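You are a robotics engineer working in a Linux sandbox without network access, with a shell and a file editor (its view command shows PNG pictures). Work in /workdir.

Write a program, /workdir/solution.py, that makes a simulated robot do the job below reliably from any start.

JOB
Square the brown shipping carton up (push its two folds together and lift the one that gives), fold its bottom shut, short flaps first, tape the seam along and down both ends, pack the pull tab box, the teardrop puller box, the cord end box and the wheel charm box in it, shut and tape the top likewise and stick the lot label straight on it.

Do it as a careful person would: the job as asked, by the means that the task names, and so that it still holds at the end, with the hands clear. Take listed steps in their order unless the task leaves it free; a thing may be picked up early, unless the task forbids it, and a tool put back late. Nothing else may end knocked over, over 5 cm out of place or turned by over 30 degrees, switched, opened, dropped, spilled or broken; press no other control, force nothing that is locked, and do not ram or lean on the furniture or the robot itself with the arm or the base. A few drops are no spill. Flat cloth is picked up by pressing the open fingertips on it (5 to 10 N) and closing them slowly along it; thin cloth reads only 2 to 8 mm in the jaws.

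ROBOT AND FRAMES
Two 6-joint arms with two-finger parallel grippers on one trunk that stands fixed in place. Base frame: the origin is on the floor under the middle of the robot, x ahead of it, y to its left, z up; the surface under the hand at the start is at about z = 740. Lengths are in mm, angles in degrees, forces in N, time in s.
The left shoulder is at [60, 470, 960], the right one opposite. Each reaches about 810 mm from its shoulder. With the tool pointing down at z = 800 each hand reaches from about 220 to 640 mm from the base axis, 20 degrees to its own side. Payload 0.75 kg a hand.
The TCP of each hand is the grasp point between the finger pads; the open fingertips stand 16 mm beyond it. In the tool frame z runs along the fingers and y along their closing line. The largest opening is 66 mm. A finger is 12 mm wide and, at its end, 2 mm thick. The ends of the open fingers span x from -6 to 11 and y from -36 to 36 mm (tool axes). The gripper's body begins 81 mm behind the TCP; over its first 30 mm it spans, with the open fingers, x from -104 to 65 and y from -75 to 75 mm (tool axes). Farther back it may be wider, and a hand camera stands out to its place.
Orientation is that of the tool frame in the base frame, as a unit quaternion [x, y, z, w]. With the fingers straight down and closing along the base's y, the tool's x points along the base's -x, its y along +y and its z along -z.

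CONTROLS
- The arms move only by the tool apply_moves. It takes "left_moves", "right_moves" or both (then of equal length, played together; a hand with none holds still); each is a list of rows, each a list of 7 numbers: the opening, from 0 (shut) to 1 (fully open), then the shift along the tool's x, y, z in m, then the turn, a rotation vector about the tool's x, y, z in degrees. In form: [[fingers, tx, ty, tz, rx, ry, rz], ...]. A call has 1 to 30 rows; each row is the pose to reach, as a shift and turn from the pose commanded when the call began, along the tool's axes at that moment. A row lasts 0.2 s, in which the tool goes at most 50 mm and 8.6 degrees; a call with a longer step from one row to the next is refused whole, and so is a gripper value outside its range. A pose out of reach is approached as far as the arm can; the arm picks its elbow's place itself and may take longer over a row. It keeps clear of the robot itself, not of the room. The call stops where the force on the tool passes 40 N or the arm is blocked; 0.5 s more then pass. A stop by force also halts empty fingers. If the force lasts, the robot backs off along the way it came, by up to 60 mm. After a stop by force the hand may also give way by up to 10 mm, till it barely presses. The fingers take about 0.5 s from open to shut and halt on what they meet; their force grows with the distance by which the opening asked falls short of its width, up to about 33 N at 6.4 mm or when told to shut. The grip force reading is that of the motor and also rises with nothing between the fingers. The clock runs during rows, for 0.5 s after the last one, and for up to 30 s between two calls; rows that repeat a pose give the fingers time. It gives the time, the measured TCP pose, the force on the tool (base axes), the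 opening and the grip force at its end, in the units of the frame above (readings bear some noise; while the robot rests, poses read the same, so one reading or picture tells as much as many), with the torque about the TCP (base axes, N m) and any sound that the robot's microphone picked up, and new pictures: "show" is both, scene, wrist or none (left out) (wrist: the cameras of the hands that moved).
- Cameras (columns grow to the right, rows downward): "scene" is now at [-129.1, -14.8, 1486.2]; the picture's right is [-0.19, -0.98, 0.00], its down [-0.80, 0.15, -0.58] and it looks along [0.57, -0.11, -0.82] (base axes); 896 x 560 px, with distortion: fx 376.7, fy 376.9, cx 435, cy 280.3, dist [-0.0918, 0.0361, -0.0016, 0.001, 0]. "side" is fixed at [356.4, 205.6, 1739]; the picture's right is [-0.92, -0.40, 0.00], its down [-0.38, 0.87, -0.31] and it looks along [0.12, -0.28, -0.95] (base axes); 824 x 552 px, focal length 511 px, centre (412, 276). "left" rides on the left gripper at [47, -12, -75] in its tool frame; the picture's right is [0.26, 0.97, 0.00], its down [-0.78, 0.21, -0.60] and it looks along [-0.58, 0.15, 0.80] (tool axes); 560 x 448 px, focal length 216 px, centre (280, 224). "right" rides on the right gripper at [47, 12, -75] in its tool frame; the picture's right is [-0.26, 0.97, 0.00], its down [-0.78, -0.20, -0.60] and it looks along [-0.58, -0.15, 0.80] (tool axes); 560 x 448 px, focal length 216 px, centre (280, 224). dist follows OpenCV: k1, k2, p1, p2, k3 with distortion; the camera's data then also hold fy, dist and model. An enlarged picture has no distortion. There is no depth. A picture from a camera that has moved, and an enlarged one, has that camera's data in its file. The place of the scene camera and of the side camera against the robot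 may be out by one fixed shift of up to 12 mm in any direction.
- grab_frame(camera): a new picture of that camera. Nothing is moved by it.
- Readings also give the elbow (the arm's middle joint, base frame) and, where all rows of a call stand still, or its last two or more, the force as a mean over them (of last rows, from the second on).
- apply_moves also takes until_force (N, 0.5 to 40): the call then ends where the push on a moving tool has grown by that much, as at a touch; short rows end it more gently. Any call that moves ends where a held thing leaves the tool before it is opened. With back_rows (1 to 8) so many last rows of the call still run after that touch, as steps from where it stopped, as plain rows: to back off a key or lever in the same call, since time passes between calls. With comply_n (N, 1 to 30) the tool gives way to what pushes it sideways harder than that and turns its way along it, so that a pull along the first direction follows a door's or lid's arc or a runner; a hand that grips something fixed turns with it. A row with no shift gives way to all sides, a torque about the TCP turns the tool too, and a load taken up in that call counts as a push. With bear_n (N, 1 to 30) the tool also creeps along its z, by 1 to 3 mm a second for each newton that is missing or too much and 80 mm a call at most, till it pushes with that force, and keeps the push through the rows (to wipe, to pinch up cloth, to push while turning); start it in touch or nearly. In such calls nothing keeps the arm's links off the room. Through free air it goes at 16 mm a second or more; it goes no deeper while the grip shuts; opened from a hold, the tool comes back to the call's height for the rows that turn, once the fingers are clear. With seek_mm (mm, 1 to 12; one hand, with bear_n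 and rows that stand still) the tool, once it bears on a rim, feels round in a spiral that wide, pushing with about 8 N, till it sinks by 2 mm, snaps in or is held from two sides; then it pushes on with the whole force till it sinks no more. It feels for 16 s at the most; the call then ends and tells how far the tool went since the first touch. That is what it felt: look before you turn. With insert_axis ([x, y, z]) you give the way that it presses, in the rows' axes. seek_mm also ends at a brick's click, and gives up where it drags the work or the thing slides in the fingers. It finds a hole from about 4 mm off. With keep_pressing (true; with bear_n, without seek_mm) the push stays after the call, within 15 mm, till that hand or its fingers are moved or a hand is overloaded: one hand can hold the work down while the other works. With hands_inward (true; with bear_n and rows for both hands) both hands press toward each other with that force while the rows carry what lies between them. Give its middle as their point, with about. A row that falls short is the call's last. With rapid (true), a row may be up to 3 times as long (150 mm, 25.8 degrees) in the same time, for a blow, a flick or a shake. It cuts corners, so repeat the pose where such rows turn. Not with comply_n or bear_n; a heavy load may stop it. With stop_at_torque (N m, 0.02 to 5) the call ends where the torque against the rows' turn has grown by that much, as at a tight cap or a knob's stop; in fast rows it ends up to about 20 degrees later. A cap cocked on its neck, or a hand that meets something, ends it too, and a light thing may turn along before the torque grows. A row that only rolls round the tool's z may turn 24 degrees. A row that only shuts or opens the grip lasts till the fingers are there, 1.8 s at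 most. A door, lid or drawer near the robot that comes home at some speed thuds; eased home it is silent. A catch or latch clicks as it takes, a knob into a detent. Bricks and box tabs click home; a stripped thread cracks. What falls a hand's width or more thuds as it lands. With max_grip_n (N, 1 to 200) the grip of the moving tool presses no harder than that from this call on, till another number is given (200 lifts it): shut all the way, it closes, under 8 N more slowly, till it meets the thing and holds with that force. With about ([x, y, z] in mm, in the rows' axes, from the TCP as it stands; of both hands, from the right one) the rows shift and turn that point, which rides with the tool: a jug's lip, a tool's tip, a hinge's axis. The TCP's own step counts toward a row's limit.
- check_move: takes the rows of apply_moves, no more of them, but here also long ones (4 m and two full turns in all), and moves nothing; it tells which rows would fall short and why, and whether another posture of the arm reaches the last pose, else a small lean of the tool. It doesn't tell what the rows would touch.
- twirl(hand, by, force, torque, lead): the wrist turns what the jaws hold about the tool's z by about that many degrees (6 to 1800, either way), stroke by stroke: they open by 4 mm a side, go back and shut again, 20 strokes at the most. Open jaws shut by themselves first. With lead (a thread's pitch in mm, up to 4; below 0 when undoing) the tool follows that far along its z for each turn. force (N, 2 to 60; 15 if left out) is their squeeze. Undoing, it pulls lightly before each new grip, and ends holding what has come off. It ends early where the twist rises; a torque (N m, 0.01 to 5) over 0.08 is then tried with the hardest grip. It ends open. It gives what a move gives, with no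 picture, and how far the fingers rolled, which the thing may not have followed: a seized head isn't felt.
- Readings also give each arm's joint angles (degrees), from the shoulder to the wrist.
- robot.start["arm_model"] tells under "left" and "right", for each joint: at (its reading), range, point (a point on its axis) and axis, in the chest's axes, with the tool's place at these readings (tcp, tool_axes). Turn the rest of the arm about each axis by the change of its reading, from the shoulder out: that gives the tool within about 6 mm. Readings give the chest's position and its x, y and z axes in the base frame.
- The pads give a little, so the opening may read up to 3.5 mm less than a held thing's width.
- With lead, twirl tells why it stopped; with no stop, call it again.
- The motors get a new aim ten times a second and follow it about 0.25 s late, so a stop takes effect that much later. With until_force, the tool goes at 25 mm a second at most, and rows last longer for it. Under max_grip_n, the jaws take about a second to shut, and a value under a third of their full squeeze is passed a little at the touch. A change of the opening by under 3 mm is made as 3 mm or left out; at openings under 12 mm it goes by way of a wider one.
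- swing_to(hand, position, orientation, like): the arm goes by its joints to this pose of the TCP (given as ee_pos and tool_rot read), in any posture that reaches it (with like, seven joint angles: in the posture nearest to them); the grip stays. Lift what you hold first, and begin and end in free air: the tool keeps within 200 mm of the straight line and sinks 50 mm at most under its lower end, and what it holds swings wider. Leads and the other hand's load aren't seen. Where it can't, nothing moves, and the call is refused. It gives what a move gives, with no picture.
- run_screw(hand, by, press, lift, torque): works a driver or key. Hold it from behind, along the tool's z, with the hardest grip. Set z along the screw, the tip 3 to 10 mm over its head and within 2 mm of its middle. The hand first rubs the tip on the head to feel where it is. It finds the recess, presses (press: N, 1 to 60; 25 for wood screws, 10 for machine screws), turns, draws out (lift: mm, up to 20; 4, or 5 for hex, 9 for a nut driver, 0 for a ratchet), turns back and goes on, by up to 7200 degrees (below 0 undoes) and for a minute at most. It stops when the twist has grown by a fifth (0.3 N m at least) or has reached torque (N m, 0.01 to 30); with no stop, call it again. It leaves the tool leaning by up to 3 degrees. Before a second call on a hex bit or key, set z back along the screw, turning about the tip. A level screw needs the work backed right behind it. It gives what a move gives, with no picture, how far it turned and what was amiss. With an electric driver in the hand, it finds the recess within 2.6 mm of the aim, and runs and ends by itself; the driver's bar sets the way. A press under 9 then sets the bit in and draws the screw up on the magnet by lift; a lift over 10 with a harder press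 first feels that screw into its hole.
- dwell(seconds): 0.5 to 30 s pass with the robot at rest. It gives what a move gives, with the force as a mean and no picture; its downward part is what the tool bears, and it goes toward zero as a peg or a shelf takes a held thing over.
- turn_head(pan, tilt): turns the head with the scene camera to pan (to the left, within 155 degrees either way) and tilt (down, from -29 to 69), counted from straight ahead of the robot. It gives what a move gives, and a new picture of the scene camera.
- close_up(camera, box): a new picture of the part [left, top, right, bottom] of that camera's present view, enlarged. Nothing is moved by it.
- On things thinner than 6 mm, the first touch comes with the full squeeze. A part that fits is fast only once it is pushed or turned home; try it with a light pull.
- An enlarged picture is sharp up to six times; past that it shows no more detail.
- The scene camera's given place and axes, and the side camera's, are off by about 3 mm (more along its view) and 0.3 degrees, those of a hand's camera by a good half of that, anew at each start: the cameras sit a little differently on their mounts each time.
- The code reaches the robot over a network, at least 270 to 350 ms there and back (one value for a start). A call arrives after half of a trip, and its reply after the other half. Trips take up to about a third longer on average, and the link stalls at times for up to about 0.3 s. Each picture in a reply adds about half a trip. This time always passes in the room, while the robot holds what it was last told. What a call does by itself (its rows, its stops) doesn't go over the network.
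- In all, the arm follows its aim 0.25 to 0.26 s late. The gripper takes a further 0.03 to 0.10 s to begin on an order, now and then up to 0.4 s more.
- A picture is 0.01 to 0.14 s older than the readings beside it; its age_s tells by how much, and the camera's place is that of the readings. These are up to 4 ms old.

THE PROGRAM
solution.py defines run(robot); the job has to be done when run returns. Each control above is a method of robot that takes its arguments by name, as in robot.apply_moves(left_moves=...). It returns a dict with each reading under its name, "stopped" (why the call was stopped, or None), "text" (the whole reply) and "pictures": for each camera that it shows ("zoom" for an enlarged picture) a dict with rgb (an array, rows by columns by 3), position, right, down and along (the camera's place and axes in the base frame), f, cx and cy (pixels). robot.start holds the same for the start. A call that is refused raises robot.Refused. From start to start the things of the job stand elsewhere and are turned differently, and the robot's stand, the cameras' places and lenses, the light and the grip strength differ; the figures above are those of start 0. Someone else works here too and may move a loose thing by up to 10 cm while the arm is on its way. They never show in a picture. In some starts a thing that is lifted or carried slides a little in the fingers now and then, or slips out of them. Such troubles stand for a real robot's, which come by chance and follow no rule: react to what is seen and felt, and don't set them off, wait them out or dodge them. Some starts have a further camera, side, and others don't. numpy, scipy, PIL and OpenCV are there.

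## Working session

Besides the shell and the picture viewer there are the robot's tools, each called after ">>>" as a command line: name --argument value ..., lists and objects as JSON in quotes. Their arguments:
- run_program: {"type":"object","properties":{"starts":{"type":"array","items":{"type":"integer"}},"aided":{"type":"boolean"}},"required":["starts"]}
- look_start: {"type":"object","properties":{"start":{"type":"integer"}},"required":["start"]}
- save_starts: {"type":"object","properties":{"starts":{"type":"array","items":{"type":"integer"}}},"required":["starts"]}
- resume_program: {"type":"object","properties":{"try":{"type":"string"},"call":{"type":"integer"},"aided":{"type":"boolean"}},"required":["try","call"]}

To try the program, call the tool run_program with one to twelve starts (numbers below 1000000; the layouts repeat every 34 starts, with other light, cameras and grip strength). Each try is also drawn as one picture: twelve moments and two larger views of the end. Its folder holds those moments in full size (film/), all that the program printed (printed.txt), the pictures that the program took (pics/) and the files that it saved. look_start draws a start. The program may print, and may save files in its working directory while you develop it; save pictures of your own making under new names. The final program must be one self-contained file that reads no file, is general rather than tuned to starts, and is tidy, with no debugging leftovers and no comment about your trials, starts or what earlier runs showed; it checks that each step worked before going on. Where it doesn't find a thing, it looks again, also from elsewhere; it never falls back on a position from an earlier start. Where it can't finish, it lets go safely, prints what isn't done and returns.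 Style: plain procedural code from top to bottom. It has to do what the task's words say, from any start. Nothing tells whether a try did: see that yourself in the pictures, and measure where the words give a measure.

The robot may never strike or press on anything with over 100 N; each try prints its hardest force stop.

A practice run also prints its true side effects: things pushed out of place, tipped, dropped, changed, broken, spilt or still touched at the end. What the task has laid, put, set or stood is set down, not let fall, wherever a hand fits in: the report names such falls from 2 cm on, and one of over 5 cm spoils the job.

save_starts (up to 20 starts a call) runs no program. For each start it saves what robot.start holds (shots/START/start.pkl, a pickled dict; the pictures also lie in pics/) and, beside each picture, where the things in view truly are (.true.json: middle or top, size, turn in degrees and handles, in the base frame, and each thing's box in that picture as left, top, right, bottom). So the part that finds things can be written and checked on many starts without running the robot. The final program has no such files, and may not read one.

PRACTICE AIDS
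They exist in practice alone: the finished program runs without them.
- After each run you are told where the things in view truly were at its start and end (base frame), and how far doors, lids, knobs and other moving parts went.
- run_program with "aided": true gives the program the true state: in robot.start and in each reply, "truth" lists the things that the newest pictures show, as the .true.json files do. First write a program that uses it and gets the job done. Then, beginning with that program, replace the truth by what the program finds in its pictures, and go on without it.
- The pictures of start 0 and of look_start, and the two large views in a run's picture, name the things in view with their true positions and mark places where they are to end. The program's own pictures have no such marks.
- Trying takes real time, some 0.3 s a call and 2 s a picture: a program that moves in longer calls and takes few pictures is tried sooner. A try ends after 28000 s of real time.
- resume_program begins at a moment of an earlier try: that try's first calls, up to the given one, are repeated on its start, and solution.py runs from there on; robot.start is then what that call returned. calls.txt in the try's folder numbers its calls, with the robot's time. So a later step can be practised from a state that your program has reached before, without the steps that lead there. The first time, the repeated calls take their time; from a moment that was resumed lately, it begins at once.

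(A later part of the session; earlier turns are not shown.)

```bash
cd /workdir && cat dev/prep.py
```

```text
# ---------------------------------------------------------------- making room

PLATE_FRONT, PLATE_TOP = 185, 846
HAND_BODY = np.vstack([block((-22, 30), (-75, 75), (-108, -81)), block([65], (-24, 24), (-95, -73)), block([-104], (-22, 22), (-140, -100))])
OPEN_FINGERS = np.vstack([block((-3 - .33 * d, 8 + .27 * d), (-35 - .35 * d, 35 + .35 * d), [16 - d]) for d in range(0, 80, 10)])
LIP_PLACES, HOOK_X, SQUARE = (0, 25, 50), -35, 85.5


def outline(pose, xs, ys):
    """A rectangle on the table, by its corners in order."""
    return at(pose, [(xs[0], ys[0], 0), (xs[1], ys[0], 0), (xs[1], ys[1], 0), (xs[0], ys[1], 0)])[:, :2]


def apart(a, b):
    """The gap between two such rectangles; below zero they overlap."""
    gaps_found = []
    for one, other in ((a, b), (b, a)):
        normal = (np.roll(one, -1, 0) - one)[:, ::-1] * [1, -1]
        normal /= np.linalg.norm(normal, axis=1, keepdims=True)
        gaps_found.append(((other @ normal.T).min(0) - (one * normal).sum(1)).max())
    return max(gaps_found)


def feeder_outline():
    return outline(seen['label'], (-58, 88), (-61, 61))


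def gun_outlines():
    return [outline(seen['tape gun'], *sides) for sides in (((-16, 92), (-30, 48)), ((-1, 77), (-45, 63)), ((-154, 0), (-31, -6)),
                                                           ((-35, 155), (-64, 25)))]


def hook(pose, angle, out=0):
    """Place and orientation for the right finger that holds the right fold up while the walls stand at that angle."""
    fold = vec(HOOK_X, -110 - 150 * cosd(angle) - 4 * sind(angle), 744 + 150 * sind(angle) - 4 * cosd(angle))
    under, slope = np.interp(angle, [2, 25], [4, 14]), max(angle, 54)
    return (at(pose, fold + under * vec(0, cosd(slope), -sind(slope)) - out * vec(0, sind(slope), cosd(slope))),
            rz(pose[2]) @ rx(np.interp(angle, [60, 150], [30, 50])) @ DOWN)


def lip_hold(pose, x, y, z):
    """Place and orientation for the shut left fingers, leaning back so that the upper layer can rise past them."""
    return at(pose, [x, y, z]), rz(pose[2]) @ ry(-48) @ rx(-8) @ rz(-82) @ DOWN


def far_things():
    """Points of whatever stands behind the flat carton, told by its sharp edges."""
    x, y = seen['label'][:2]
    view = look('scene', block((x, x + 200), (y - 550, y), [TABLE]), 0)
    dy, dx = np.gradient(overhead(view, cv2.GaussianBlur(np.log(view['light']), (0, 0), 1.5), (x + 230, y - 320, 0), TABLE, 220, 2), 2)
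    points = np.argwhere(np.hypot(dx, dy)[:, :90] > .025)[::5, ::-1] * 2.0 + [x + 10, y - 540]
    known = [outline(seen['flat carton'], (-140, 145), (-280, 130)), outline(seen['tape gun'], (-160, 240), (-140, 80))]
    return vec([(x + 200, y)] + [p for p in points if all(cv2.pointPolygonTest(k.astype(np.float32), tuple(p), False) < 0 for k in known)])


def room_round(pose, ys):
    """The gap between the carton, reaching that far to its right and left, and the other things."""
    beyond = (site['behind'] - pose[:2]) @ rz(pose[2])[:2, :2]
    return min(np.maximum(beyond[:, 0] - 122, beyond[:, 1] - ys[1] - 30).min(),
               *[apart(outline(pose, (-122, 122), ys), thing) for thing in site['things']])


def lip_room(pose, y):
    return min(hand_room('left', *lip_hold(pose, -129, y, 746)), hand_room('left', *lip_hold(pose, -112, y, 744)))


def squaring_room(pose):
    """The least room, in mm, that the arms, the table and the other things leave for squaring the carton at a pose."""
    return min(max(lip_room(pose, y) - y / 5 for y in LIP_PLACES), room_round(pose, (-262, 198)),
               555 - np.linalg.norm(at(pose, [HOOK_X, -170, 1000]) - arm['right']['shoulder']),
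               at(pose, [(-125, -265, 0), (HOOK_X - 30, -373, 0)])[:, 0].min() - PLATE_FRONT,
               at(pose, [(-140, 50, 0), (-125, 0, 0), (HOOK_X - 10, -275, 0)])[:, 0].min() - site['front'],
               *[apart(outline(pose, (HOOK_X - 25, HOOK_X + 25), (-360, -260)), thing) for thing in site['things']])


def squaring_pose():
    """A pose with room for squaring, near to where the flat carton lies."""
    def merit(pose):
        return min(squaring_room(pose), 15) - np.linalg.norm((pose - seen['flat carton']) * [1, 1, 3]) / 30

    best = max([seen['flat carton'], *block(range(400, 540, 20), range(-280, 0, 20), range(-36, 10, 9))], key=merit)
    for step in (10, 5):
        best = max(best + block(*[(-step, 0, step)] * 3) * [1, 1, .45], key=merit)
    return best


def drag_flat_carton(goal):
    """Slides the flat carton to the goal under the right fingertips, which twist the farther the more they slip on it."""
    def press(place, z, push=(0, 0, 0)):
        return to(at(place, [0, -120, z]), rz(between(pose[2], place[2], twist)) @ DOWN, 1, push)

    def fits(pose, slack):
        return squaring_room(pose) > min(squaring_room(goal), 12) - slack

    def path(detour):
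        middle = (pose + goal) / 2 + detour * [1, 1, (goal - pose)[2] / 100]
        return [between(a, b, f) for a, b in ((pose, middle), (middle, goal)) for f in (1 / 3, 2 / 3, 1)]

    arm['right']['contact'] = TIP
    pose, twist = find('flat carton'), 1
    for _ in range(6):
        if fits(pose, 5):
            return
        way = path(max(block(*[range(-60, 61, 30)] * 3), key=lambda detour: sum(
            min(room_round(p, (-260, 110)), 6) for p in path(detour)) - np.linalg.norm(detour) / 20))
        go('right', via('right', *press(pose, 860)[:3]))
        if moved(pose, find('flat carton')) > 6:
            pose = seen['flat carton']
            continue
        go('right', press(pose, 765), step=25)
        go('right', [press(pose, 749), press(pose, 749, -5 * UP), to()], step=5)
        pulls = [3 * unit(at(b, [0, -120, 0]) - at(a, [0, -120, 0]) + UP) - 5 * UP for a, b in zip([pose] + way, way)]
        go('right', [press(p, 749, pull) for p, pull in zip(way, pulls)] + [to(), to(), to(push=-2 * UP)], step=8, turn=2.5)
        go('right', [press(goal, 753), press(goal, 765), press(goal, 900)], step=25)
        seen['flat carton'] = goal
        flat_report('dragged', goal)
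        was, pose = pose, find('flat carton')
        turned = (pose[2] - was[2]) / (goal[2] - was[2]) if abs(goal[2] - was[2]) > 5 else 1
        twist = min(twist / np.clip(turned, .4, 1.5), 4, 80 / max(abs(goal[2] - pose[2]), 1))
    require(fits(pose, 15), 'the flat carton could not be slid to a free place')


def survey():
    """Finds the things, moves the gun aside, and chooses where on the table to work."""
    site['front'], site['left'] = table_edges()
    for name in ('label', *BOXES):
        find(name)
    site['gun'] = find('tape gun')
    if site['gun'][1] > -505:
        attempt(move_gun, vec(site['gun'][0], -535, site['gun'][2]))
    site.update(things=gun_outlines() + [feeder_outline()], behind=far_things())
    site['squaring'], ahead = squaring_pose(), np.clip(site['front'] - 305, 0, 20)
    site.update(standing=vec(385 + ahead, -45, 0), taping=vec(378 + ahead, -98 + ahead / 2, 21),
                packing=vec(min(375 + ahead, seen['label'][0] - 192), 50, -2),
                work=[outline((0, 0, 0), (0, 900), (-400, 150)), outline((0, 0, 0), (0, 500), (-400, 228)),
                      outline(site['squaring'], (-130, 130), (0, 200))])
    note('site', site['squaring'], seen['flat carton'], site['front'], site['left'])


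# ---------------------------------------------------------------- boxes

HEMMED_IN = 500


def box_outline(pose):
    return outline(pose, (-45, 45), (-26, 26))


def box_grip(pose, floor, lean, low, tilt=0):
    """Place and orientation of fingertips that hold a box that low, leaning along it, with the box rocked on an edge by tilt."""
    edge = 26 * np.sign(tilt)
    return (at(pose, vec(0, -edge, floor) + rx(tilt) @ [15 - (lean - 20) * .8, edge, low]),
            rz(pose[2]) @ rx(tilt) @ ry(-lean) @ DOWN)


def hand_room(h, p, R):
    """The room, in mm, that a fingertip pose leaves to the robot's base plate and to the end of the arm's easy reach."""
    body = (HAND_BODY - TIP) @ R.T + p
    return min(np.maximum(body[:, 0] - PLATE_FRONT, body[:, 2] - PLATE_TOP).min(),
               570 - np.linalg.norm(p - 216 * R[:, 2] - arm[h]['shoulder']))


def strain(h, p, R):
    """How awkward a pose of the fingertips is for the arm; under 100 it is easy."""
    cramped = 8 * max(0, 10 - hand_room(h, p, R))
    if cramped > 300:
        return 1000
    p = p - R @ TIP
    q, miss = inverse(h, p, R, posture(h, p, R))
    return (cramped + 50 * miss + abs(q[5]) / 2 + abs(q[3]) / 4 + 5 * max(0, 30 - q[4])
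            + 10 * max(0, abs(q[3]) - 150, abs(q[5]) - 150))


def finger_room(name, p, R, out):
    """The gap that the open fingers leave to the other boxes and the feeder on their way to a grip, which ends against out."""
    way = [p, p + 18 * out] + [p + between(36 * out, -85 * R[:, 2], f) for f in (0, .25, .5, .75)]
    points = np.vstack([(OPEN_FINGERS - TIP) @ R.T + place for place in way])
    solids = [(seen[other], (45, 26, TABLE + BOX_HEIGHT)) for other in BOXES if other != name and other in seen]
    solids += [(seen['label'], (58, 39, LABEL_LEVEL + 2)), (shifted(seen['label'], 24, 0), (64, 61, LABEL_LEVEL + 2))]
    return min((np.abs((points - at(pose, [0, 0, 0])) @ rz(pose[2])) - reach).max(1).min() for pose, reach in solids)


def grip_place(pose, lean, low, tilt):
    """Place and orientation of the fingertips for picking a box off the table, and the direction that they come from."""
    p, R = box_grip(pose, TABLE, lean, low, tilt)
    return p + .45 * tilt * rz(pose[2])[:, 1], R, rz(pose[2]) @ rx(tilt) @ UP


def easiest_grip(name, pose, leans=(20,), tilts=(0,)):
    """How awkward the best grip on a box is, and that grip: the box's pose (maybe turned by half), lean and tilt."""
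    grips = []
    for way in (pose, pose + [0, 0, 180]):
        for lean, tilt, _ in block(leans, tilts, [0]):
            room = min(finger_room(name, *grip_place(way, lean, 10, tilt)), apart(box_outline(pose), feeder_outline()) + 3)
            cost = HEMMED_IN if room < 2 else strain('left', *box_grip(way, TABLE + 10, lean, 10, tilt)) + 12 * max(0, 7 - room)
            grips.append((cost + lean - 20 + 2.5 * abs(tilt), way, lean, tilt))
    return min(grips, key=lambda grip: grip[0])


def take_box(name, low, height, leans=(20,), tilts=(0,)):
    """Picks a box up by its long sides and lifts it by that height."""
    a = arm['left']
    a['contact'] = TIP
    grip = []

    def place_over(pose):
        cost, *grip[:] = easiest_grip(name, pose, leans, tilts)
        require(cost < HEMMED_IN, f'there is no room to grip the {name}')
        p, R = box_grip(grip[0], TABLE, grip[1], 10, grip[2])
        return p - 85 * R[:, 2], R

    pose = hover(name, 'left', place_over)
    was, lean, tilt = grip
    box_report('hover', name, was, pose)
    pose = vec(*pose[:2], was[2] + upper_side(pose[2] - was[2]))
    p, R, out = grip_place(pose, lean, low, tilt)
    go('left', to(p + (46 - low) * out, R))
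    settle('left')
    go('left', [to(p)] + SHUT_JAWS + [to(), to()], step=10, max_grip_n=14)
    if not 46 < a['width'] < 56 + abs(tilt) / 4:
        raise Trouble(f'the {name} was not gripped')
    a['holds'] = name
    go('left', [to(p + 15 * UP), to(p + height * UP)], step=20)
    box_report('lifted', name)


def put_box(pose, floor, clear, lean, low, tilt=0):
    """Sets the held box down there, from that height; tilted, it lands on one edge and rocks flat."""
    p, R = box_grip(pose, floor, lean, low, tilt)
    above, out = vec(p[0], p[1], clear), rz(pose[2]) @ rx(tilt) @ UP
    go('left', via('left', above, R))
    settle('left')
    box_report('above', arm['left']['holds'])
    go('left', [to(p + 18 * UP)], step=15)
    go('left', [to(p + UP), to()], step=5)
    arm['left']['holds'] = None
    go('left', [to(p + 2 * UP, g=.92), to(), to(), to(p + 25 * out), to(above + 9 * (out - UP))], step=20)
    go('left', to(g=1), max_grip_n=200)


def parking_room(pose, zones):
    return min(apart(box_outline(pose), zone) for zone in zones)


def neighbours(name):
    return [box_outline(seen[other]) for other in BOXES if other != name and other in seen] + [feeder_outline()]


def slide_box(name):
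    """Slides a box that the open fingers can't get round to a freer place, under the shut fingertips."""
    def press(pose, z):
        outward = unit(np.r_[pose[:2] - arm['left']['shoulder'][:2], 0])
        return vec(*pose[:2], TABLE + BOX_HEIGHT + z), leaning(outward, 22, np.cross(UP, outward))

    def merit(place):
        passing = min(parking_room(between(pose, place, f), others) for f in (.2, .4, .6, .8, 1))
        on_table = min(place[0] - max(site['front'] + 30, 280), site['left'] - 40 - place[1])
        return (min(parking_room(place, neighbours(name)), 35) + min(on_table, 0) - moved(pose, place) / 8
                - 100 * (passing < min(parking_room(pose, others), 5) - 1))

    arm['left']['contact'] = TIP
    pose = hover(name, 'left', lambda pose: (press(pose, 75)[0] - 20 * press(pose, 0)[1][:, 2], press(pose, 0)[1]))
    others = neighbours(name) + [outline(carton['pose'], (-80, 80), (-116, 116)) if carton else outline(seen['flat carton'], (-121, 121), (-261, 111))]
    place = max(pose + block(range(-70, 71, 10), range(-70, 71, 10), [0]), key=merit)
    pull = 2 * unit(np.r_[(place - pose)[:2], 1]) - 4 * UP
    go('left', [to(*press(pose, 55), 0), to(), to(), to(*press(pose, 12))], step=15)
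    settle('left')
    go('left', [to(*press(pose, 0)), to(push=-4 * UP), to(), to(press(place, 0)[0], push=pull), to(), to(push=SLACK), to(press(place, 15)[0])], step=5)
    go('left', to(press(place, 90)[0]))
    seen[name] = place
    box_report('slid', name, place)


def park_box(name):
    """Sees to it that a box stands on the left, clear of the work and easy to grip."""
    pose, leans, tilts = find(name), (20, 35), (0, -10, 10, -20, 20)
    if parking_room(pose, site['work']) > 0 and easiest_grip(name, pose)[0] < 170:
        return
    if easiest_grip(name, pose, leans, tilts)[0] >= HEMMED_IN:
        slide_box(name)
        pose = find(name)
    lean = easiest_grip(name, pose, leans, tilts)[2]
    for place in sorted(block(range(290, 620, 6), range(200, 480, 10), [90]), key=lambda place: place[0] + abs(place[1] - 290) / 3):
        corners = box_outline(place)
        if (corners[:, 0].min() > site['front'] + 5 and corners[:, 1].max() < site['left'] - 5 and parking_room(place, site['work']) > 5
                and parking_room(place, neighbours(name)) > 24 and easiest_grip(name, place, [lean])[0] < 150):
            break
    else:
        raise Trouble(f'there is no place for the {name}')
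    passing = min(apart(outline(between(pose, place, f), (-50, 50), (-50, 50)), feeder_outline()) for f in (0, .2, .4, .6, .8))
    height = 62 if passing > 15 else 98
    take_box(name, 10, height, [lean], tilts)
    put_box(easiest_grip(name, place, [lean])[1], TABLE, TABLE + 12 + height, lean, 10)
    seen[name] = place
    box_report('parked', name, place)
    go('left', to(vec(*aim('left')[:2], 860)))
    require(parking_room(find(name, 'left'), site['work']) > -5, f'the {name} is still in the way')


def park_boxes():
    """Parks the boxes, the freest and farthest left first."""
    waiting = list(BOXES)
    while waiting:
        name = max(waiting, key=lambda name: min(finger_room(name, *grip_place(seen[name], 20, 10, 0)), 8) + seen[name][1] / 100)
        attempt(park_box, name)
        waiting.remove(name)
    rest('left')


# ---------------------------------------------------------------- squaring

def tube(shape):
    """The opened carton on its side: shape is its pose and the angle of its end walls."""
    base = block((-120, 120), np.array([-1, 1]) * (111 + 3 * sind(shape[3])), [741])
    return [at(shape, np.vstack([base, base + [0, -150 * cosd(shape[3]), 4 + 152 * sind(shape[3])]]))]


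def follow_tube():
    """Looks again at the lying carton, flat or opened, and gives its pose."""
    if seen['tube'][3] > 10:
        seen['tube'] = see_carton(tube, [15, 15, 8, 15], seen['tube'])
    else:
        pose = glance('flat carton', 'scene', seen['tube'][:3])
        require(pose is not None, 'the flat carton is not where it was')
        seen['tube'] = np.r_[pose, 2]
    return seen['tube'][:3]


def hold_lip(pose, y):
    """Presses the left fingers on the narrow lip by which the carton's lower layer stands out."""
    go('left', to(*lip_hold(pose, -129, y + 15, 762)), step=20)
    go('left', to(*lip_hold(pose, -129, y + 15, 750)), step=5)
    require(feel({'left': -UP}, hold=2), 'the table was not felt')
    table, lift, ahead = point('left')[2], 6.5, rz(pose[2])[:, 0]
    for _ in range(4):
        go('left', [to(*lip_hold(pose, -129, y + 15, table + lift + 9), push=SLACK), to(), to(g=0), to(), to(*lip_hold(pose, -128, y, table + lift)), to()], step=5)
        settle('left')
        go('left', [to(*lip_hold(pose, -116, y, table + lift)), to(*lip_hold(pose, -113, y, table + lift - 3))], step=3)
        note('lip in', y, point('left')[2] - table)
        feel({'left': unit(.35 * ahead - UP)}, hold=5)
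        height = point('left')[2] - table
        note('lip', table, lift, height)
        if 2 < height < 6:
            go('left', [to(push=2 * ahead - 10 * UP), to()])
            if lag('left')[2] < 3:
                return
        lift += -2 if height > 6 else 1
        leave_lip(ahead)
        pose = follow_tube()
    raise Trouble('the lip of the carton was not felt')


def leave_lip(ahead):
    """Lifts the left fingers off the card; only then does it part them, in case the card's edge has got between them."""
    lip = point('left')
    go('left', [to(lip, push=SLACK), to(), to(lip + 12 * UP), to()], step=5)
    go('left', [to(g=.25), to(), to(), to(lip + 13 * UP - 12 * ahead), to(lip + 22 * UP - 14 * ahead)], step=5)


def hold_flap(pose, y):
    """Presses the left fingers on the lower flap, which the opened carton has laid bare."""
    go('left', [to(*lip_hold(pose, -130, y, 764)), to(*lip_hold(pose, -115, y, 757))], step=15)
    settle('left')
    require(feel({'left': -UP}, hold=5), "the carton's flap was not felt")
    go('left', [to(push=-9 * UP), to()])


def square_carton():
    """Holds the left fold's side down, pushes the right fold toward it and lifts that until the carton stays square."""
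    if 'tube' in seen:
        rest(*HANDS)
        seen['tube'] = see_carton(tube, [30, 30, 15, 15], *[np.r_[seen['tube'][:3], angle] for angle in (3, 30, 55, 80)])
        seen['flat carton'] = seen['tube'][:3]
        if seen['tube'][3] > SQUARE:
            return
    if 'tube' not in seen or seen['tube'][3] <= 10:
        drag_flat_carton(site['squaring'])
        seen['tube'] = np.r_[seen['flat carton'], 2]
    arm['left']['contact'], arm['right']['contact'] = vec(6, 2, 16), vec(2.5, -33, 16)
    pose, angle = seen['tube'][:3], seen['tube'][3]
    y = max(LIP_PLACES, key=lambda y: min(lip_room(pose, y), 18) - y / 8)
    fold, R = hook(pose, angle)
    beside = -22 * rz(pose[2])[:, 1]
    move(via('left', *lip_hold(pose, -135, y + 40, 850), 0), via('right', fold + beside + 105 * UP, R, 1))
    require(moved(pose, follow_tube()) < (15 if angle > 10 else 6), 'the carton was moved')
    (hold_lip if angle < 25 else hold_flap)(pose, y)
    pose, low, seat = follow_tube() if angle <= 10 else pose, 0, point('left')[2]
    ahead, across, _ = rz(pose[2]).T

    def sweep(start, end, push):
        angles = np.linspace(start, end, int(abs(end - start) / 5.5) + 2)
        go('right', [to(hook(pose, a)[0] + low, hook(pose, a)[1], push=push * across) for a in angles], step=10)

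    if angle > 10:
        go('right', to(hook(pose, angle)[0] + beside), step=15)
    else:
        go('right', [to(at(pose, [HOOK_X, -272, 765]))], step=20)
        go('right', [to(at(pose, [HOOK_X, -272, 750]))], step=5)
        feel({'right': -UP}, hold=2)
        low, angle = (point('right')[2] - TABLE) * UP, 45
        go('right', to(hook(pose, 2, -1)[0] + low, push=1.5 * across), step=3)
        sweep(5, 40, 1)
        flat_report('40')
        seen['tube'][3] = 40
        follow_tube()
        if seen['tube'][3] < 28:
            sweep(35, 5, 0)
            raise Trouble('the carton did not open')
    for _ in range(5):
        sweep(angle, 110, 1)
        note('seat', point('left')[2] - seat)
        if point('left')[2] > seat - 2:
            go('right', [to(hook(pose, a)[0] + low, hook(pose, a)[1], push=1.5 * across - down * UP)
                         for a, down in ((116, 1), (122, 2), (128, 4), (134, 7))] + [to()] * 10, step=10)
            flat_report('top')
            sweep(130, 110, 0)
        sweep(105, 70, 0)
        flat_report('rest')
        seen['tube'][3], angle = 86, 70
        pose = follow_tube()
        note('seat', point('left')[2] - seat)
        require(seen['tube'][3] < 100, 'the carton caught on the hand')
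        if seen['tube'][3] > SQUARE:
            break
        require(point('left')[2] > seat - 2, 'the left fingers slipped off the carton')
    else:
        raise Trouble('the carton does not stay square')
    leave_lip(ahead)
    move([to(lip_hold(pose, -150, y + 60, 900)[0])],
         [to(aim('right') - 25 * across + 25 * UP), to(aim('right') - 60 * across + 100 * UP)])
    rest('left')
    flat_report('left')


def stand_carton_up(goal):
    """Pinches the upper flap of the carton's bottom and stands the carton on its head at the goal."""
    def pinch(Q, middle, bend=0, back=0):
        R = ry(bend) @ axes([cosd(30), sind(30), 0], -UP)
        return middle + Q @ ([-46, 0, 76.5] + ry(bend) @ [-62, 0, 0] - back * R[:, 2]), Q @ R

    a = arm['right']
    a['contact'] = PAD
    shape = seen['tube'] = see_carton(tube, [40, 40, 20, 5], seen['tube'])
    lying, middle = rz(shape[2]), at(shape, [0, -75 * cosd(shape[3]), 818])
    p, R = pinch(lying, middle, 15, 45)
    go('right', via('right', p + 60 * UP, R, .8) + [to(p - 4 * UP)])
    if moved(shape, see_carton(tube, [30, 30, 15, 5], shape)) > 12:
        raise Trouble('the carton was moved')
    go('right', [to(pinch(lying, middle, 15)[0] - 8 * UP), to(g=.4), to(*pinch(lying, middle, 15), 0), to(), to(), to()], step=15)
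    if a['width'] < .8:
        raise Trouble("the carton's flap was not gripped")
    a['holds'] = 'carton'
    go('right', to(*pinch(lying, middle + 25 * UP, 5)), step=10)
    upright, halfway = rz(goal[2]) @ ry(90), vec(goal[0], middle[1], 862)
    turn = rotvec(upright @ lying.T)
    go('right', [to(*pinch(rot(turn * f) @ lying, between(middle, halfway, f) + (10 + 40 * sind(162 * f)) * UP)) for f in (.25, .5, .75, 1)]
       + [to(*pinch(upright, vec(*goal[:2], 880)))], step=25, turn=5)
    go('right', [to(*pinch(upright, vec(*goal[:2], 859))), to()], step=6)
    a['holds'] = None
    go('right', [to(g=.6), to(), to(), to(aim('right') - 55 * a['R'][:, 2])], step=15)
    stand_at(goal)
    carton.update(top=BOTTOM, bent={})
    rest('right')
    locate()
```

```bash
cd /workdir && sed -n 1,330p dev/steps.py
```

```text
# ---------------------------------------------------------------- folding

HALF_LENGTH = 114
FLAPS = {'left': ((-70.5, 70.5), (108, 112)), 'right': ((-70.5, 70.5), (-112, -108)),
         'near': ((-77.5, -73.5), (-107.5, 107.5)), 'far': ((73.5, 77.5), (-107.5, 107.5))}
BOTTOM, TOP = 909, 836
TIP = vec(2.5, 0, 16)
PAD = vec(2.5, 0, 6)
SLACK = np.zeros(3)
SHUT_JAWS = [to(g=0), to(), to(), to()]
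carton = {}


def stand_at(pose):
    """Notes where the carton stands: s runs along its seam to the left, c across it away from the robot."""
    c, s, _ = rz(pose[2]).T
    carton.update(pose=vec(pose), centre=vec(pose[0], pose[1], 0), yaw=pose[2], s=s, c=c)
    return s, c


def standing(shape):
    """The standing carton and its upright flaps: shape is its pose and the angle by which it is out of square."""
    top = carton['top']
    body = np.vstack([block((-77.5, 77.5), (-107.5, 107.5), (741, top - 1)), block((-70.5, 70.5), (-112, 112), (741, top - 1)),
                      block((-77.5, 77.5), (-111, 111), (top - 92, top - 4))])
    parts = [body] + [block(*FLAPS[name], (top - 4, top + 72)) for name in FLAPS if name not in carton['bent']]
    return [at(shape, part + np.outer(part[:, 0], [0, sind(shape[3]), 0])) for part in parts]


def locate():
    """Looks where the standing carton is now."""
    directions = stand_at(see_carton(standing, [40, 40, 15, 4], np.r_[carton['pose'], 0])[:3])
    return directions


def on(s, c, z):
    return carton['centre'] + s * carton['s'] + c * carton['c'] + z * UP


def leaning(toward, by, closing):
    """Tool orientation for fingers that point down and, by that angle, toward a level direction."""
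    return axes(toward * sind(by) - UP * cosd(by), closing)


def short_flap_arc(end, hinge, angle, off=0):
    """The place for a fingertip that pushes a short flap (end: 1 left, -1 right) which stands at that angle."""
    r = 62 - angle / 6
    return on(end * (111 - r * sind(angle) + (7 + off) * cosd(angle)), 0, hinge + r * cosd(angle) + (7 + off) * sind(angle))


def pinch_flap(name, pinch):
    """Pinches a flap with the right hand, trying also to either side of where it should stand. Gives its angle."""
    for angle in (carton['bent'].get(name, 0) + off for off in (0, 25, -25)):
        go('right', [to(*pinch(angle, 45), .65), to(*pinch(angle, 20)), to(*pinch(angle))] + SHUT_JAWS)
        if arm['right']['width'] > .8:
            return angle
        go('right', [to(g=.65), to(), to(*pinch(angle, 45))])
    raise Trouble(f'the {name} flap was not gripped')


def bend_right_flap(goal):
    """Bends the right flap in a pinch, which does not shear the carton, and draws the carton to the goal by it."""
    def pinch(angle, back=0):
        Q, R = rot(-carton['c'] * angle), leaning(carton['c'], 25, carton['s'])
        return on(-111, -10, carton['top'] - 6) + Q @ (67 * UP - back * R[:, 2]), Q @ R

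    arm['right']['contact'] = PAD
    go('right', via('right', *pinch(0, 55), .65))
    locate()
    go('right', [to(*pinch(a)) for a in [*range(pinch_flap('right', pinch) + 8, 40, 8), 40, 32, 24]], turn=4)
    was, way, carton['bent']['right'] = carton['pose'], [], 15
    for f in (.25, .5, .75, 1):
        stand_at(between(was, goal, f))
        way.append(to(*pinch(22)))
    go('right', way + [to(), to(g=.35), to(), to(*pinch(22, 45))], step=15, turn=4)
    check('creased')


def fold_short_flaps():
    """Creases the right flap until it stays down, and leaves the left hand holding the left one down."""
    s, c, hinge, bent = carton['s'], carton['c'], carton['top'] - 6, carton['bent']
    arm['right']['contact'] = arm['left']['contact'] = TIP
    move(via('left', on(175, 0, hinge + 70), leaning(-s, 28, c), 1), via('right', on(-150, 0, hinge + 120), leaning(s, 50, -c), 1))
    s, c = locate()
    if bent['right'] < 50:
        move([to(on(135, 0, hinge - 5)), to(on(120, 0, hinge - 5))],
             [to(short_flap_arc(-1, hinge, 10, 25)), to(short_flap_arc(-1, hinge, 18, 4))], step=20)
        pushes = [(a, 3 * cosd(a) * s) for a in (30, 45, 60, 75, 90)]
        move([to(push=-f / 2) for a, f in pushes],
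             [to(short_flap_arc(-1, hinge, a), push=f - 4 * sind(a) * UP) for a, f in pushes] + [to()], step=8)
        check('pushed')
        move([to(push=SLACK), to(aim('left') + 15 * s)], [to(short_flap_arc(-1, hinge, 70, 10), push=SLACK), to(on(-100, 0, hinge + 85))])
        bent['right'] = 50
    move([to(g=0), to(short_flap_arc(1, hinge, 0, 10) + 20 * c)], [to(on(-100, 0, hinge + 85)), to(R=leaning(c, 10, s))])
    for along in (-100, -106, -94):
        s, c = locate()
        go('right', to(on(along, 0, hinge + 60)))
        settle('right', within=2)
        go('right', [to(on(along, 0, hinge + 20)), to(on(along + 3, 0, hinge - 23)), to()], step=12)
        note('straddle', lag('right'))
        if lag('right')[2] > -14:
            break
        go('right', [to(on(along, 0, hinge + 20)), to(on(along, 0, hinge + 85))], step=20)
    else:
        raise Trouble('the right flap could not be creased')
    go('right', [to(on(-109, 0, hinge - 23), g=14 / 66), to(), to()], step=12)
    check('straddled')
    go('right', [to(g=.5), to(on(-88, 0, hinge - 20), g=.8)], step=8)
    pushes = [(a, 4 * cosd(a) * s) for a in (0, 15, 30, 45, 60, 75, 92)]
    move([to(short_flap_arc(1, hinge, a) + 20 * c, push=-f - 3 * sind(a) * UP) for a, f in pushes] + [to()],
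         [to(push=f) for a, f in pushes], step=8)
    check('left pushed')
    bent['left'] = 50
    require(np.linalg.norm(lag('left')) < 20, 'the left flap did not fold')
    go('right', [to(on(-92, 0, hinge - 20), g=1, push=SLACK), to(), to(on(-92, 0, hinge + 95))], step=20)
    check('shorts')


def gapes():
    """Tells whether the hole between the short flaps shows, as it does unless the long ones lie flat."""
    if DRY: return False
    far, near = (vec([on(s, side * c, carton['top']) for s in range(-32, -4, 3) for c in range(10, 52, 3)]) for side in (1, -1))
    view = look('scene', np.vstack([far, near]))
    dark = sample(view, view['light'], far) < .6 * np.median(sample(view, view['light'], near))
    note('gapes', 100 * np.median(sample(view, view['light'], far)) / np.median(sample(view, view['light'], near)), 100 * sample(view, hue(view, 'card'), far).mean())
    return np.mean(dark | ~sample(view, hue(view, 'card'), far)) > .4


def hold_shut():
    """Presses both long flaps flat under the left fingertips."""
    top = carton['top']
    if not arm['left']['push'].any():
        s, c = locate()
        arm['left']['contact'] = TIP
        go('left', to(vec(*aim('left')[:2], max(aim('left')[2], top + 85))))
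        go('left', via('left', on(75, 0, top + 85), leaning(-s, 28, c), 1) + [to(on(75, 0, top + 28), push=-4 * UP)], step=20)
    go('left', [to(on(75, 0, top + 16), g=.7, push=-8 * UP), to(on(75, 0, top + 4), g=.5, push=-15 * UP), to()], step=5)
    check('shut')
    locate()
    require(abs(point('left')[2] - top - 2) < 11 and not gapes(), 'the flaps do not lie flat')


def fold_long_flaps():
    """Creases the long flaps in a pinch and hands one after the other over to the left fingers, which hold them shut."""
    hinge, bent = carton['top'] - 2, carton['bent']
    arm['right']['contact'], arm['left']['contact'] = PAD, TIP

    def pinch(side, angle, back=0):
        Q, R = rot(-side * carton['s'] * angle), leaning(carton['s'], 58, side * carton['c'])
        return on(-94, side * 75.5, hinge) + Q @ (63 * UP - back * R[:, 2]), Q @ R

    def slide_off(place):
        go('right', [to(*place, .35), to(), to(place[0] - 42 * s + 8 * UP)], step=15)

    near, far = partial(pinch, -1), partial(pinch, 1)
    go('right', via('right', on(-150, -76, hinge + 125), near(0)[1], .65))
    s, c = locate()
    go('right', [to(*near(a)) for a in [*range(pinch_flap('near', near) + 8, 48, 8), 48]], turn=4)
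    check('near 48')
    require(np.linalg.norm(lag('right')) < 18, 'the near flap did not fold')
    bent['near'] = 42
    off_flap = [to(on(100, 20, hinge + 28), push=SLACK), to(on(165, 0, hinge + 85))]
    go('left', off_flap if arm['left']['push'].any() else via('left', on(165, 0, hinge + 85), leaning(-s, 28, c), 0))
    go('right', [to(*near(a)) for a in (56, 64, 72, 76)], turn=4.5)
    go('left', [to(on(80, -32, hinge + 70), leaning(-s, 28, c)), to(on(75, -32, hinge + 22), push=-2 * UP), to()], step=15)
    check('near 76')
    slide_off(near(68))
    check('near off')
    go('left', [to(on(75, -30, hinge + 6), push=-11 * UP), to(), to(push=-8 * UP)], step=5)
    check('near')
    go('right', via('right', on(-145, 60, hinge + 110), far(0)[1], .65))
    s, c = locate()
    go('right', [to(*far(a)) for a in [*range(pinch_flap('far', far) + 8, 72, 8), 72]], turn=4)
    check('far')
    bent['far'] = 42
    require(np.linalg.norm(lag('right')) < 18, 'the far flap did not fold')
    go('left', [to(on(75, -34, hinge + 22), push=SLACK), to(on(75, -38, hinge + 45)), to(on(75, -30, hinge + 68))], step=12)
    check('lifted')
    go('left', [to(on(75, -16, hinge + 68), g=1), to(), to(), to(on(75, -9, hinge + 46)), to(on(75, 0, hinge + 28), push=-4 * UP)], step=12)
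    check('both')
    slide_off(far(62))
    go('right', to(aim('right') - 55 * s + 42 * UP))
    check('out')
    hold_shut()


def shut_flaps(goal):
    """Folds the flaps that are still to be folded, the short ones first."""
    if 'right' not in carton['bent']:
        bend_right_flap(goal)
    if 'near' not in carton['bent']:
        fold_short_flaps()
    fold_long_flaps()


# ---------------------------------------------------------------- taping

GRIP_ON_GUN, ROLLER_ON_GUN = vec(-40, -18.3, 774), vec(141.5, -50.5, 769)
GUN_RIM = disc(37.5, 9, 53.5, [TABLE])
MIDDLE = vec(2.5, 0, 0)
gun = {}


def in_hand(points, slip):
    """Points of the gun in the right tool's frame, when the gun has slipped by this shift and turn in the jaws."""
    return (points - GRIP_ON_GUN) @ DOWN @ rot(slip[3:]).T + MIDDLE + slip[:3]


def see_gun_in_hand():
    """Looks how the gun has slipped in the right hand, and gives the distance by which that moves its roller."""
    a = arm['right']

    def parts_at(slip):
        return [in_hand(part, slip) @ a['facing'].T + a['at'] for part in (GUN_HUB, GUN_HANDLE)]

    guesses = [vec(0, 0, 0, 0, pivot, 0) for pivot in (-10, 0, 12, 24, 36)]
    view = look('right', parts_at(np.zeros(6))[0], 90)
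    view['light'][cover(view, [block((-150, -25), (27, 120), (-24, -14)) @ a['facing'].T + a['at']])] = 0
    edge = rim(view, hue(view, 'pink'), [part for guess in guesses for part in parts_at(guess)])
    require(len(edge) > 60, 'the tape gun is not in the hand as it should be')
    found = [fit(lambda x: gaps(view, edge, parts_at(x)), guess, [6, .7, 2, 1, 20, 1]) for guess in guesses]
    gun['slip'] = max(found, key=lambda slip: (abs(slip[4]) < 50) * np.sum(np.abs(gaps(view, edge, parts_at(slip))) < 1.5))
    noteview('gun', view, hue(view, 'pink'), parts_at(gun['slip']), gun['slip'], np.mean(np.abs(gaps(view, edge, parts_at(gun['slip']))) < 1.5))
    gun_report()
    return np.linalg.norm(in_hand(ROLLER_ON_GUN, gun['slip']) - in_hand(ROLLER_ON_GUN, np.zeros(6)))


def gun_leaning(by):
    """Tool orientation in which the gun's handle leads along the seam, raised by that angle."""
    return axes(carton['c'], UP * cosd(by) - carton['s'] * sind(by)) @ rot(gun['slip'][3:]).T


def grip_gun():
    """Grips the gun's handle next to the roll and gives the gun's pose."""
    a = arm['right']
    a['contact'], gun['slip'] = MIDDLE, np.zeros(6)
    pose = hover('tape gun', 'right', lambda pose: (at(pose, GRIP_ON_GUN) + 70 * UP, rz(pose[2]) @ DOWN))
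    grip = at(pose, GRIP_ON_GUN)
    go('right', to(grip + 28 * UP, rz(pose[2]) @ DOWN))
    settle('right')
    go('right', [to(grip)] + SHUT_JAWS, step=10)
    if not 18 < a['width'] < 26:
        raise Trouble('the tape gun was not gripped')
    a.update(holds='tape gun', load=2.6, load_at=vec(-70, 25, 0))
    return pose


def gun_raised(pose, f, lift=0):
    """The way point at which the gun from that pose is rolled onto its rim, f of the way to where it can be lifted."""
    turn = rz(between(pose[2], 30, f)) @ rx(-62 * f)
    height = TABLE + lift - ((GUN_RIM - GRIP_ON_GUN) @ turn.T)[:, 2].min()
    return to(vec(*between(at(pose, GRIP_ON_GUN)[:2], (385, -490), f), height), turn @ DOWN @ rot(gun['slip'][3:]).T)


def gun_aloft():
    return to(vec(450, -420, 1020), rz(75) @ ry(45) @ rx(-78) @ DOWN)


def gun_over(x):
    """The way point at which the hand carries the gun over the seam, clear of the carton."""
    return to(on(x, 0, carton['top'] + 222), axes(carton['c'] + .08 * UP, UP * cosd(66) - carton['s'] * sind(66)), push=SLACK)


def move_gun(place):
    """Moves the gun to that place, barely off the table, unless it lies there already."""
    if moved(find('tape gun'), place) > 25:
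        pose = grip_gun()
        go('right', [gun_raised(pose, 0, 12), gun_raised(place, 0, 12)], step=15)
        put_gun_down(place)
        rest('right')
        require(moved(find('tape gun'), place) < 25, 'the tape gun is not in its place')


def take_gun():
    """Flat, the gun would pivot in the jaws; so it is rolled onto its rim before it is lifted."""
    pose = grip_gun()
    go('right', [gun_raised(pose, f) for f in np.linspace(.125, 1, 8)], step=15, turn=4)
    gun_report()
    go('right', [gun_raised(pose, 1, 60), gun_aloft()], step=20, turn=5)
    require(see_gun_in_hand() < 35, 'the tape gun slipped in the hand')


def put_gun_down(pose):
    a = arm['right']
    a['contact'] = MIDDLE
    if aim('right')[2] > 900:
        x = (aim('right') - carton['centre']) @ carton['s']
        if x > -250:
            go('right', [gun_over(min(x, 200)), gun_over(-172)], step=25, turn=5)
        go('right', gun_aloft(), step=25, turn=5)
        see_gun_in_hand()
        a['contact'] = in_hand(GRIP_ON_GUN, gun['slip'])
        go('right', gun_raised(pose, 1, 60), step=25, turn=5)
    if a['R'][2, 2] > -.8:
        go('right', [gun_raised(pose, f) for f in np.linspace(1, .125, 8)], step=12, turn=4)
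    go('right', [gun_raised(pose, 0), to()], step=8, turn=4)
    a.update(holds=None, load=0.0)
    go('right', [to(), to(g=.8), to(), to(), to(aim('right') + 60 * UP), to(aim('right') + 180 * UP)])
    seen['tape gun'] = pose


def pry(angle):
    """Reckons with the gun as turned by that angle between the jaws, which a push across it pries apart."""
    gun['slip'][5] = angle
    arm['right']['contact'] = in_hand(ROLLER_ON_GUN, gun['slip'])


def tape_wall(end, lean, heights):
    """Rolls along an end wall (1 left, -1 right), turning the hand toward it until the roller presses hard enough."""
    way, stuck = -end * carton['s'], False
    for z in heights:
        for _ in range(9):
            go('right', [to(on(end * 123, 0, carton['top'] + z), gun_leaning(lean), push=5.5 * way), to()], step=5, turn=2.5)
            stuck |= heard('rip')
            require(np.linalg.norm(lag('right')) < 35, 'the tape gun was held up')
            missing = -lag('right') @ way / give('right', way) - (.3 if z == heights[0] else 1.1)
            note(f'wall{z}', '   F', 5.5 + lag('right') @ way / give('right', way), 'w', arm['right']['width'], 'pry', gun['slip'][5])
            if missing < 0 or arm['right']['width'] > 27.5:
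                break
            pry(gun['slip'][5] + end * np.clip(4 * missing, 2, 5))
    require(stuck, 'the tape did not stick on an end wall')


def tape_seam():
    """Rolls one strip up the right end, along the seam and down the left end, and cuts it."""
    s, c = locate()
    top = carton['top']
```

```bash
cd /workdir && sed -n 331,620p dev/steps.py; cat dev/m2.py
```

```text
    def roll(x, lean, force):
        return to(on(x, 0, top + 12), gun_leaning(lean), push=force * (.12 * s - UP))

    go('right', gun_over(-172), step=25, turn=5)
    require(see_gun_in_hand() < 45, 'the tape gun slipped in the hand')
    pry(0)
    go('right', [to(on(-152, 0, top - 25), gun_leaning(92)), to(on(-140, 0, top - 54))], step=20)
    settle('right')
    check('gun')
    move(to(push=-3 * s - 15 * UP), to(on(-126, 0, top - 50)), step=5)
    tape_wall(-1, 92, (-46, -30, -14, 2))
    pry(0)
    move(to(push=-15 * UP), [to(on(-124, 0, top + 14), gun_leaning(92), push=SLACK), to(on(-108, 0, top + 21)), to(on(-98, 0, top + 18))], step=5, turn=3)
    check('over')
    go('right', [to(on(-96, 0, top + 12)), roll(-92, 90, 5.5), to()], step=5)
    check('edge')
    go('right', roll(0, 90, 5.5), step=10)
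    require(heard('rip'), 'the tape did not stick on the seam')
    away = unit(.62 * s + .78 * c)
    go('left', [to(push=SLACK), to(on(85, 15, top + 30)), to(on(66, 58, top + 30), leaning(-away, 50, np.cross(away, UP)), .45),
                to(on(62, 55, top + 4)), to(push=-12 * UP)], step=15)
    check('half')
    for x, lean, force in ((60, 62, 5), (92, 46, 4.7), (112, 44, 4.5), (132, 44, 2)):
        go('right', roll(x, lean, force), step=8, turn=4)
        check(f's{x}')
        require(np.linalg.norm(lag('right')) < 30, 'the tape gun was held up')
    go('right', [to(on(138, 0, top + 6), gun_leaning(42), push=SLACK), to(on(136, 0, top - 8), gun_leaning(36))], step=5)
    check('beyond')
    move(to(push=3 * s - 12 * UP), to(on(126, 0, top - 10)), step=2)
    tape_wall(1, 34, (-12, -30, -52))
    for lean in (45, 52, 58, 65, 72):
        go('right', [to(R=gun_leaning(lean)), to()], turn=3)
        if heard('snap'):
            break
    pry(0)
    move(to(push=-12 * UP), [to(on(126, 0, top - 52), gun_leaning(lean), push=SLACK), to(on(150, 0, top - 35), gun_leaning(65)),
                            to(on(150, -10, top + 50), gun_leaning(75))], step=15, turn=4)
    go('left', [to(push=SLACK), to(aim('left') + 40 * UP + 30 * away), to(on(200, 150, top + 100))])
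    check('taped')


def tape_up(home):
    """Tapes the shut carton where both arms reach, sets the gun down at home and looks at the seam."""
    off = carton['pose'] - site['taping']
    astray = np.linalg.norm(off[:2]) > 16 or abs(off[2]) > 3.5
    if astray or np.linalg.norm(aim('left') - on(75, 0, carton['top'])) > 30:
        let_go(['left'])
        rest(*HANDS)
        if astray:
            shift_carton(site['taping'])
            rest('right')
        hold_shut()
    take_gun()
    tape_seam()
    put_gun_down(home)
    rest(*HANDS)
    locate()
    if not DRY: snap('scene', f"taped{carton['top']}", on(0, 0, carton['top']), 400)
    require(taped_share(carton['top']) > .95, 'the tape does not cover the seam')
    look_at_ends()


def taped_share(top):
    """The share of a seam at that height that shows tape."""
    if DRY: return 1
    seam = vec([on(x, y, top) for x in range(-102, 103, 4) for y in (-8, 8)])
    view = look('scene', seam)
    note('seam', 100 * sample(view, hue(view, 'orange'), seam).mean())
    return sample(view, hue(view, 'orange'), seam).mean()


def look_at_ends():
    """Looks with both hands' cameras whether the tape goes down the end walls."""
    top = carton['top']
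    move(*[gaze(h, on(end * 235, -10, top + 85), on(end * 114, 0, top - 25)) for h, end in zip(HANDS, (1, -1))])
    for h, end in zip(HANDS, (1, -1)):
        if DRY: continue
        view = look(h, vec([on(end * 114, y, top - z) for y in (-70, 70) for z in (0, 90)]), 10)
        view['truth'] = dict(pose=carton['pose'], top=top, end=end)  # dbg
        keepview(f'end{top}{h[0]}{int(latest["time"])}', view)
    rest(*HANDS)


# ---------------------------------------------------------------- carrying the carton

def clasp(pose, z, roll, gap=0, squeeze=0):
    """Way points at which the open fingertips of both hands point at the carton's end walls."""
    s, c = stand_at(pose)
    lean = 90 - 12 * cosd(roll)
    return [to(on(end * (HALF_LENGTH + gap), 0, z), rot(-s * roll) @ leaning(-end * s, lean, -end * c), 1, -end * squeeze * s)
            for end in (1, -1)]


def both(legs, **options):
    return move(*map(list, zip(*legs)), **options)


def take_carton(z, roll, squeeze):
    locate()
    pose = carton['pose']
    for h in HANDS:
        arm[h]['contact'] = TIP
    move(*[via(h, *way[:3]) for h, way in zip(HANDS, clasp(pose, 970, roll, 50))])
    both([clasp(pose, z + 30, roll, 25), clasp(pose, z, roll, 14)])
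    settle(*HANDS, within=2, tries=2)
    both([clasp(pose, z, roll, 1)] + [clasp(pose, z, roll, 1, squeeze)] * 2, step=6)
    check('clasped')
    return pose


def leave_carton(pose, z, roll, squeeze):
    both([clasp(pose, z - 4, roll, 1, squeeze)] * 2, step=5)
    check('down')
    both([clasp(pose, z - 2, roll, 1), clasp(pose, z + 2, roll, 15)], step=6)
    both([clasp(pose, z + 40, roll, 30), clasp(pose, 980, roll, 50)])


def turn_over(goal):
    """Lifts the carton between both hands, rolls it half a turn and sets it down at the goal."""
    start = take_carton(828, -15, 5)
    both([clasp(start, 880, -15, 1, 5)] + [clasp(between(start, goal, f), 900, -15, 1, 5) for f in (1 / 3, 2 / 3, 1)], step=15, turn=4)
    check('lifted')
    both([clasp(goal, 900, roll, 1, 5) for roll in (30, 75, 120, 165)], turn=6)
    check('rolled')
    both([clasp(goal, 835, 165, 1, 5)], step=12)
    leave_carton(goal, 821, 165, 5)
    rest(*HANDS)
    locate()
    require(taped_share(BOTTOM) < .5, 'the carton was not turned over')
    carton.update(top=TOP, bent={})
    locate()


def shift_carton(goal):
    """Carries the standing carton to the goal, barely off the table."""
    z = 821 if carton['top'] == TOP else 840
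    start = take_carton(z, 160, 7)
    both([clasp(between(start, goal, f), z + 8, 160, 1, 7) for f in (0, 1 / 3, 2 / 3, 1)], step=12, turn=3)
    leave_carton(goal, z, 160, 7)
    locate()


# ---------------------------------------------------------------- packing and labelling

# For each box in turn: its place along the seam, the level that it stands on, and the tilt that keeps the hand off the flaps.
PACKING = (70, 748, 22), (0, 744, 0), (70, 782, 22), (0, 778, 0)


def in_carton(name):
    """Looks into the carton with the left hand's camera for a box."""
    arm['left']['contact'] = TIP
    go('left', to(vec(*aim('left')[:2], max(aim('left')[2], 955))))
    go('left', via('left', on(25, -45, 965), rz(carton['yaw']) @ ry(-20) @ DOWN, 1) + [to()])
    inside = at(carton['pose'], block((-72, 72), (-107, 107), (TABLE + 8, TOP)))
    view = look('left', inside, 0)
    keepview('packed' + name[0], view)
    if BOXES[name]:
        return (hue(view, BOXES[name]) & cover(view, [inside])).sum() > 600 * (view['f'] / 280) ** 2
    return any(spot_rectangle(view, (90, 52), z, carton['pose'], 80, range(0, 180, 4)) is not None for z in (816, 780))


def pack_box(name, s, floor, tilt):
    if name not in seen and in_carton(name):
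        return
    park_box(name)
    take_box(name, 20, 195)
    del seen[name]
    locate()
    place = shifted(carton['pose'], 0, s)
    put_box(place, floor, 955, 20, 20, tilt)
    box_report('packed', name, place)
    require(in_carton(name), f'the {name} is not in the carton')


def label_grip(ahead):
    return axes(ahead * cosd(24) - UP * sind(24), -UP)


def take_label():
    """Pinches the label's free end and peels it off the feeder."""
    def grip(pose, back, up):
        return at(pose, [-51 - back, 0, LABEL_LEVEL + up]), label_grip(rz(pose[2])[:, 0])

    arm['left']['contact'] = PAD
    pose = hover('label', 'left', lambda pose: grip(pose, 76, 70), .6)
    go('left', to(*grip(pose, 41, 10)))
    settle('left')
    go('left', to(*grip(pose, 0, 0)), step=8)
    settle('left')
    go('left', SHUT_JAWS)
    arm['left']['holds'] = 'label'
    go('left', [to(*grip(pose, back, up)) for back, up in ((0, 10), (15, 25), (30, 50), (50, 90), (50, 120))], step=6)
    label_report('peeled')


def stick_label():
    """Lays the label along the far flap, free end first, and dabs it down."""
    s, c = locate()
    arm['right']['contact'] = TIP
    move(via('left', on(40, 32, TOP + 95), label_grip(-s)), via('right', on(-130, 10, TOP + 110), leaning(s, 35, -c), .7))
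    settle('left')
    label_report('above')
    go('left', [to(on(x, 32, TOP + z)) for x, z in ((31, 72), (33, 60), (37, 45), (41, 30), (44, 18), (46, 12), (46, 12))], step=5)
    label_report('laid')

    def dab(x):
        go('right', [to(on(x, 32, TOP + 14), push=SLACK), to(on(x, 32, TOP + 1)), to(push=-5 * UP), to(), to(push=SLACK), to(on(x, 32, TOP + 14))], step=7)

    go('right', to(on(-48, 32, TOP + 40)))
    dab(-46)
    go('right', [to(on(-20, 32, TOP + 14)), to(on(-20, 32, TOP + 1)), to(push=-5 * UP), to()], step=7)
    arm['left']['holds'] = None
    go('left', [to(aim('left') + 4 * UP, g=.2), to(), to(), to(aim('left') + 40 * s + 8 * UP)], step=5)
    go('left', to(on(200, 80, TOP + 100)))
    go('right', [to(push=SLACK), to(aim('right') + 14 * UP)], step=7)
    for x in (3, 26, 48):
        dab(x)
    label_report('stuck')
    rest(*HANDS)


def label_carton():
    """Moves the carton where the feeder leaves room, labels it and looks at the label."""
    if apart(outline(carton['pose'], (-78, 78), (-114, 114)), outline(seen['label'], (-200, -50), (-72, 0))) < 0:
        shift_carton(vec(site['taping'][0], min(seen['label'][1] - 198, -110), 6))
        rest('right')
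    take_label()
    stick_label()
    locate()
    if DRY: return
    place = shifted(carton['pose'], 32, 0) + [0, 0, 90]
    found = spot_rectangle(look('scene', square(place, 110), 50), (114, 76), TOP, place, 30, place[2] + np.arange(-20, 21, 4))
    note('label', place, found)
    require(found is not None, 'the label is not on the carton')
    require(abs(found[2] - place[2]) < 6, 'the label is not straight')


# ---------------------------------------------------------------- the job

def let_go(hands):
    """Sets down what these hands hold, ends their pushing, and draws them back and up."""
    for h in hands:
        a = arm[h]
        try:
            if a['holds'] == 'tape gun':
                put_gun_down(seen['tape gun'])
            elif a['holds']:
                feel({h: -UP}, reach=250)
        except (Trouble, bot.Refused) as trouble:
            print(f'The {a["holds"]} could not be set down gently, as {trouble}.')
        a.update(holds=None, load=0.0)
    for _ in range(3):
        ways = {}
        for h in hands:
            a = arm[h]
            back = aim(h) - 45 * a['R'][:, 2] + 10 * UP
            opening = min(1, a['width'] / 66 + .2) if a['width'] > .5 else None
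            ways[h] = [to(push=SLACK), to(), to(g=opening), to(), to(), to(back), to(vec(*back[:2], max(back[2], 1000)))]
            if aim(h)[2] > 1000:
                ways[h] = ways[h][:5]
        try:
            move(**ways, step=20, max_grip_n=200)
            break
        except (Trouble, bot.Refused) as trouble:
            print(f'The hands were held up, as {trouble}.')
    for h in hands:
        restart(h)


def attempt(step, *arguments, hands=HANDS, tries=3):
    """Runs a step; where it goes wrong, these hands let go and it is run again."""
    for left in reversed(range(tries)):
        try:
            return step(*arguments)
        except (Trouble, bot.Refused) as trouble:
            if not left:
                raise
            print(f'Trying again, as {trouble}.')
            let_go(hands)


def job(robot):
    if 'STATES' in globals():
        resume(robot)
    else:
        MEM.update(side='side' in robot.start['pictures'], aided='truth' in robot.start)
        start_arms(robot)
        for h in HANDS:
            mount_eye(h, robot.start['pictures'][h])
            restart(h)
        rest(*HANDS)
        if not DRY:
            mount_eye('scene', bot.turn_head(pan=-7, tilt=52)['pictures']['scene'])
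            calibrate()
        survey()
    if stage('park'):
        park_boxes()
    if stage('square'):
        attempt(square_carton)
    if stage('stand'):
        attempt(stand_carton_up, site['standing'])
    for end, top in (('b', BOTTOM), ('t', TOP)):
        if top == TOP:
            if stage('flip'):
                attempt(turn_over, site['packing'])
            for name, place in zip(BOXES, PACKING):
                if stage('pack' + name[0]):
                    attempt(pack_box, name, *place)
            if stage('shift'):
                attempt(shift_carton, site['taping'])
        if stage('short' + end):
            attempt(shut_flaps, site['taping'] + (top == BOTTOM) * vec(4, -12, 1.5))
        if stage('gun' + end):
            attempt(tape_up, site['gun'] if top == TOP else seen['tape gun'], hands=['right'])
    if stage('home'):
        attempt(move_gun, site['gun'])
    if stage('label'):
        attempt(label_carton)
    if not DRY: snap('scene', 'end', on(0, 0, TOP), 400)
    note('ALL DONE')


def run(robot):
    try:
        job(robot)
    except Done:
        pass
    except Exception as trouble:
        import traceback
        builtins.print('TROUBLE', str(trouble)[:90], [f'{f.name}:{f.lineno}' for f in traceback.extract_tb(trouble.__traceback__)][2:6])
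        print('TROUBLE', repr(trouble), [f'{f.name}:{f.lineno}' for f in traceback.extract_tb(trouble.__traceback__)])
        if DRY: raise
```

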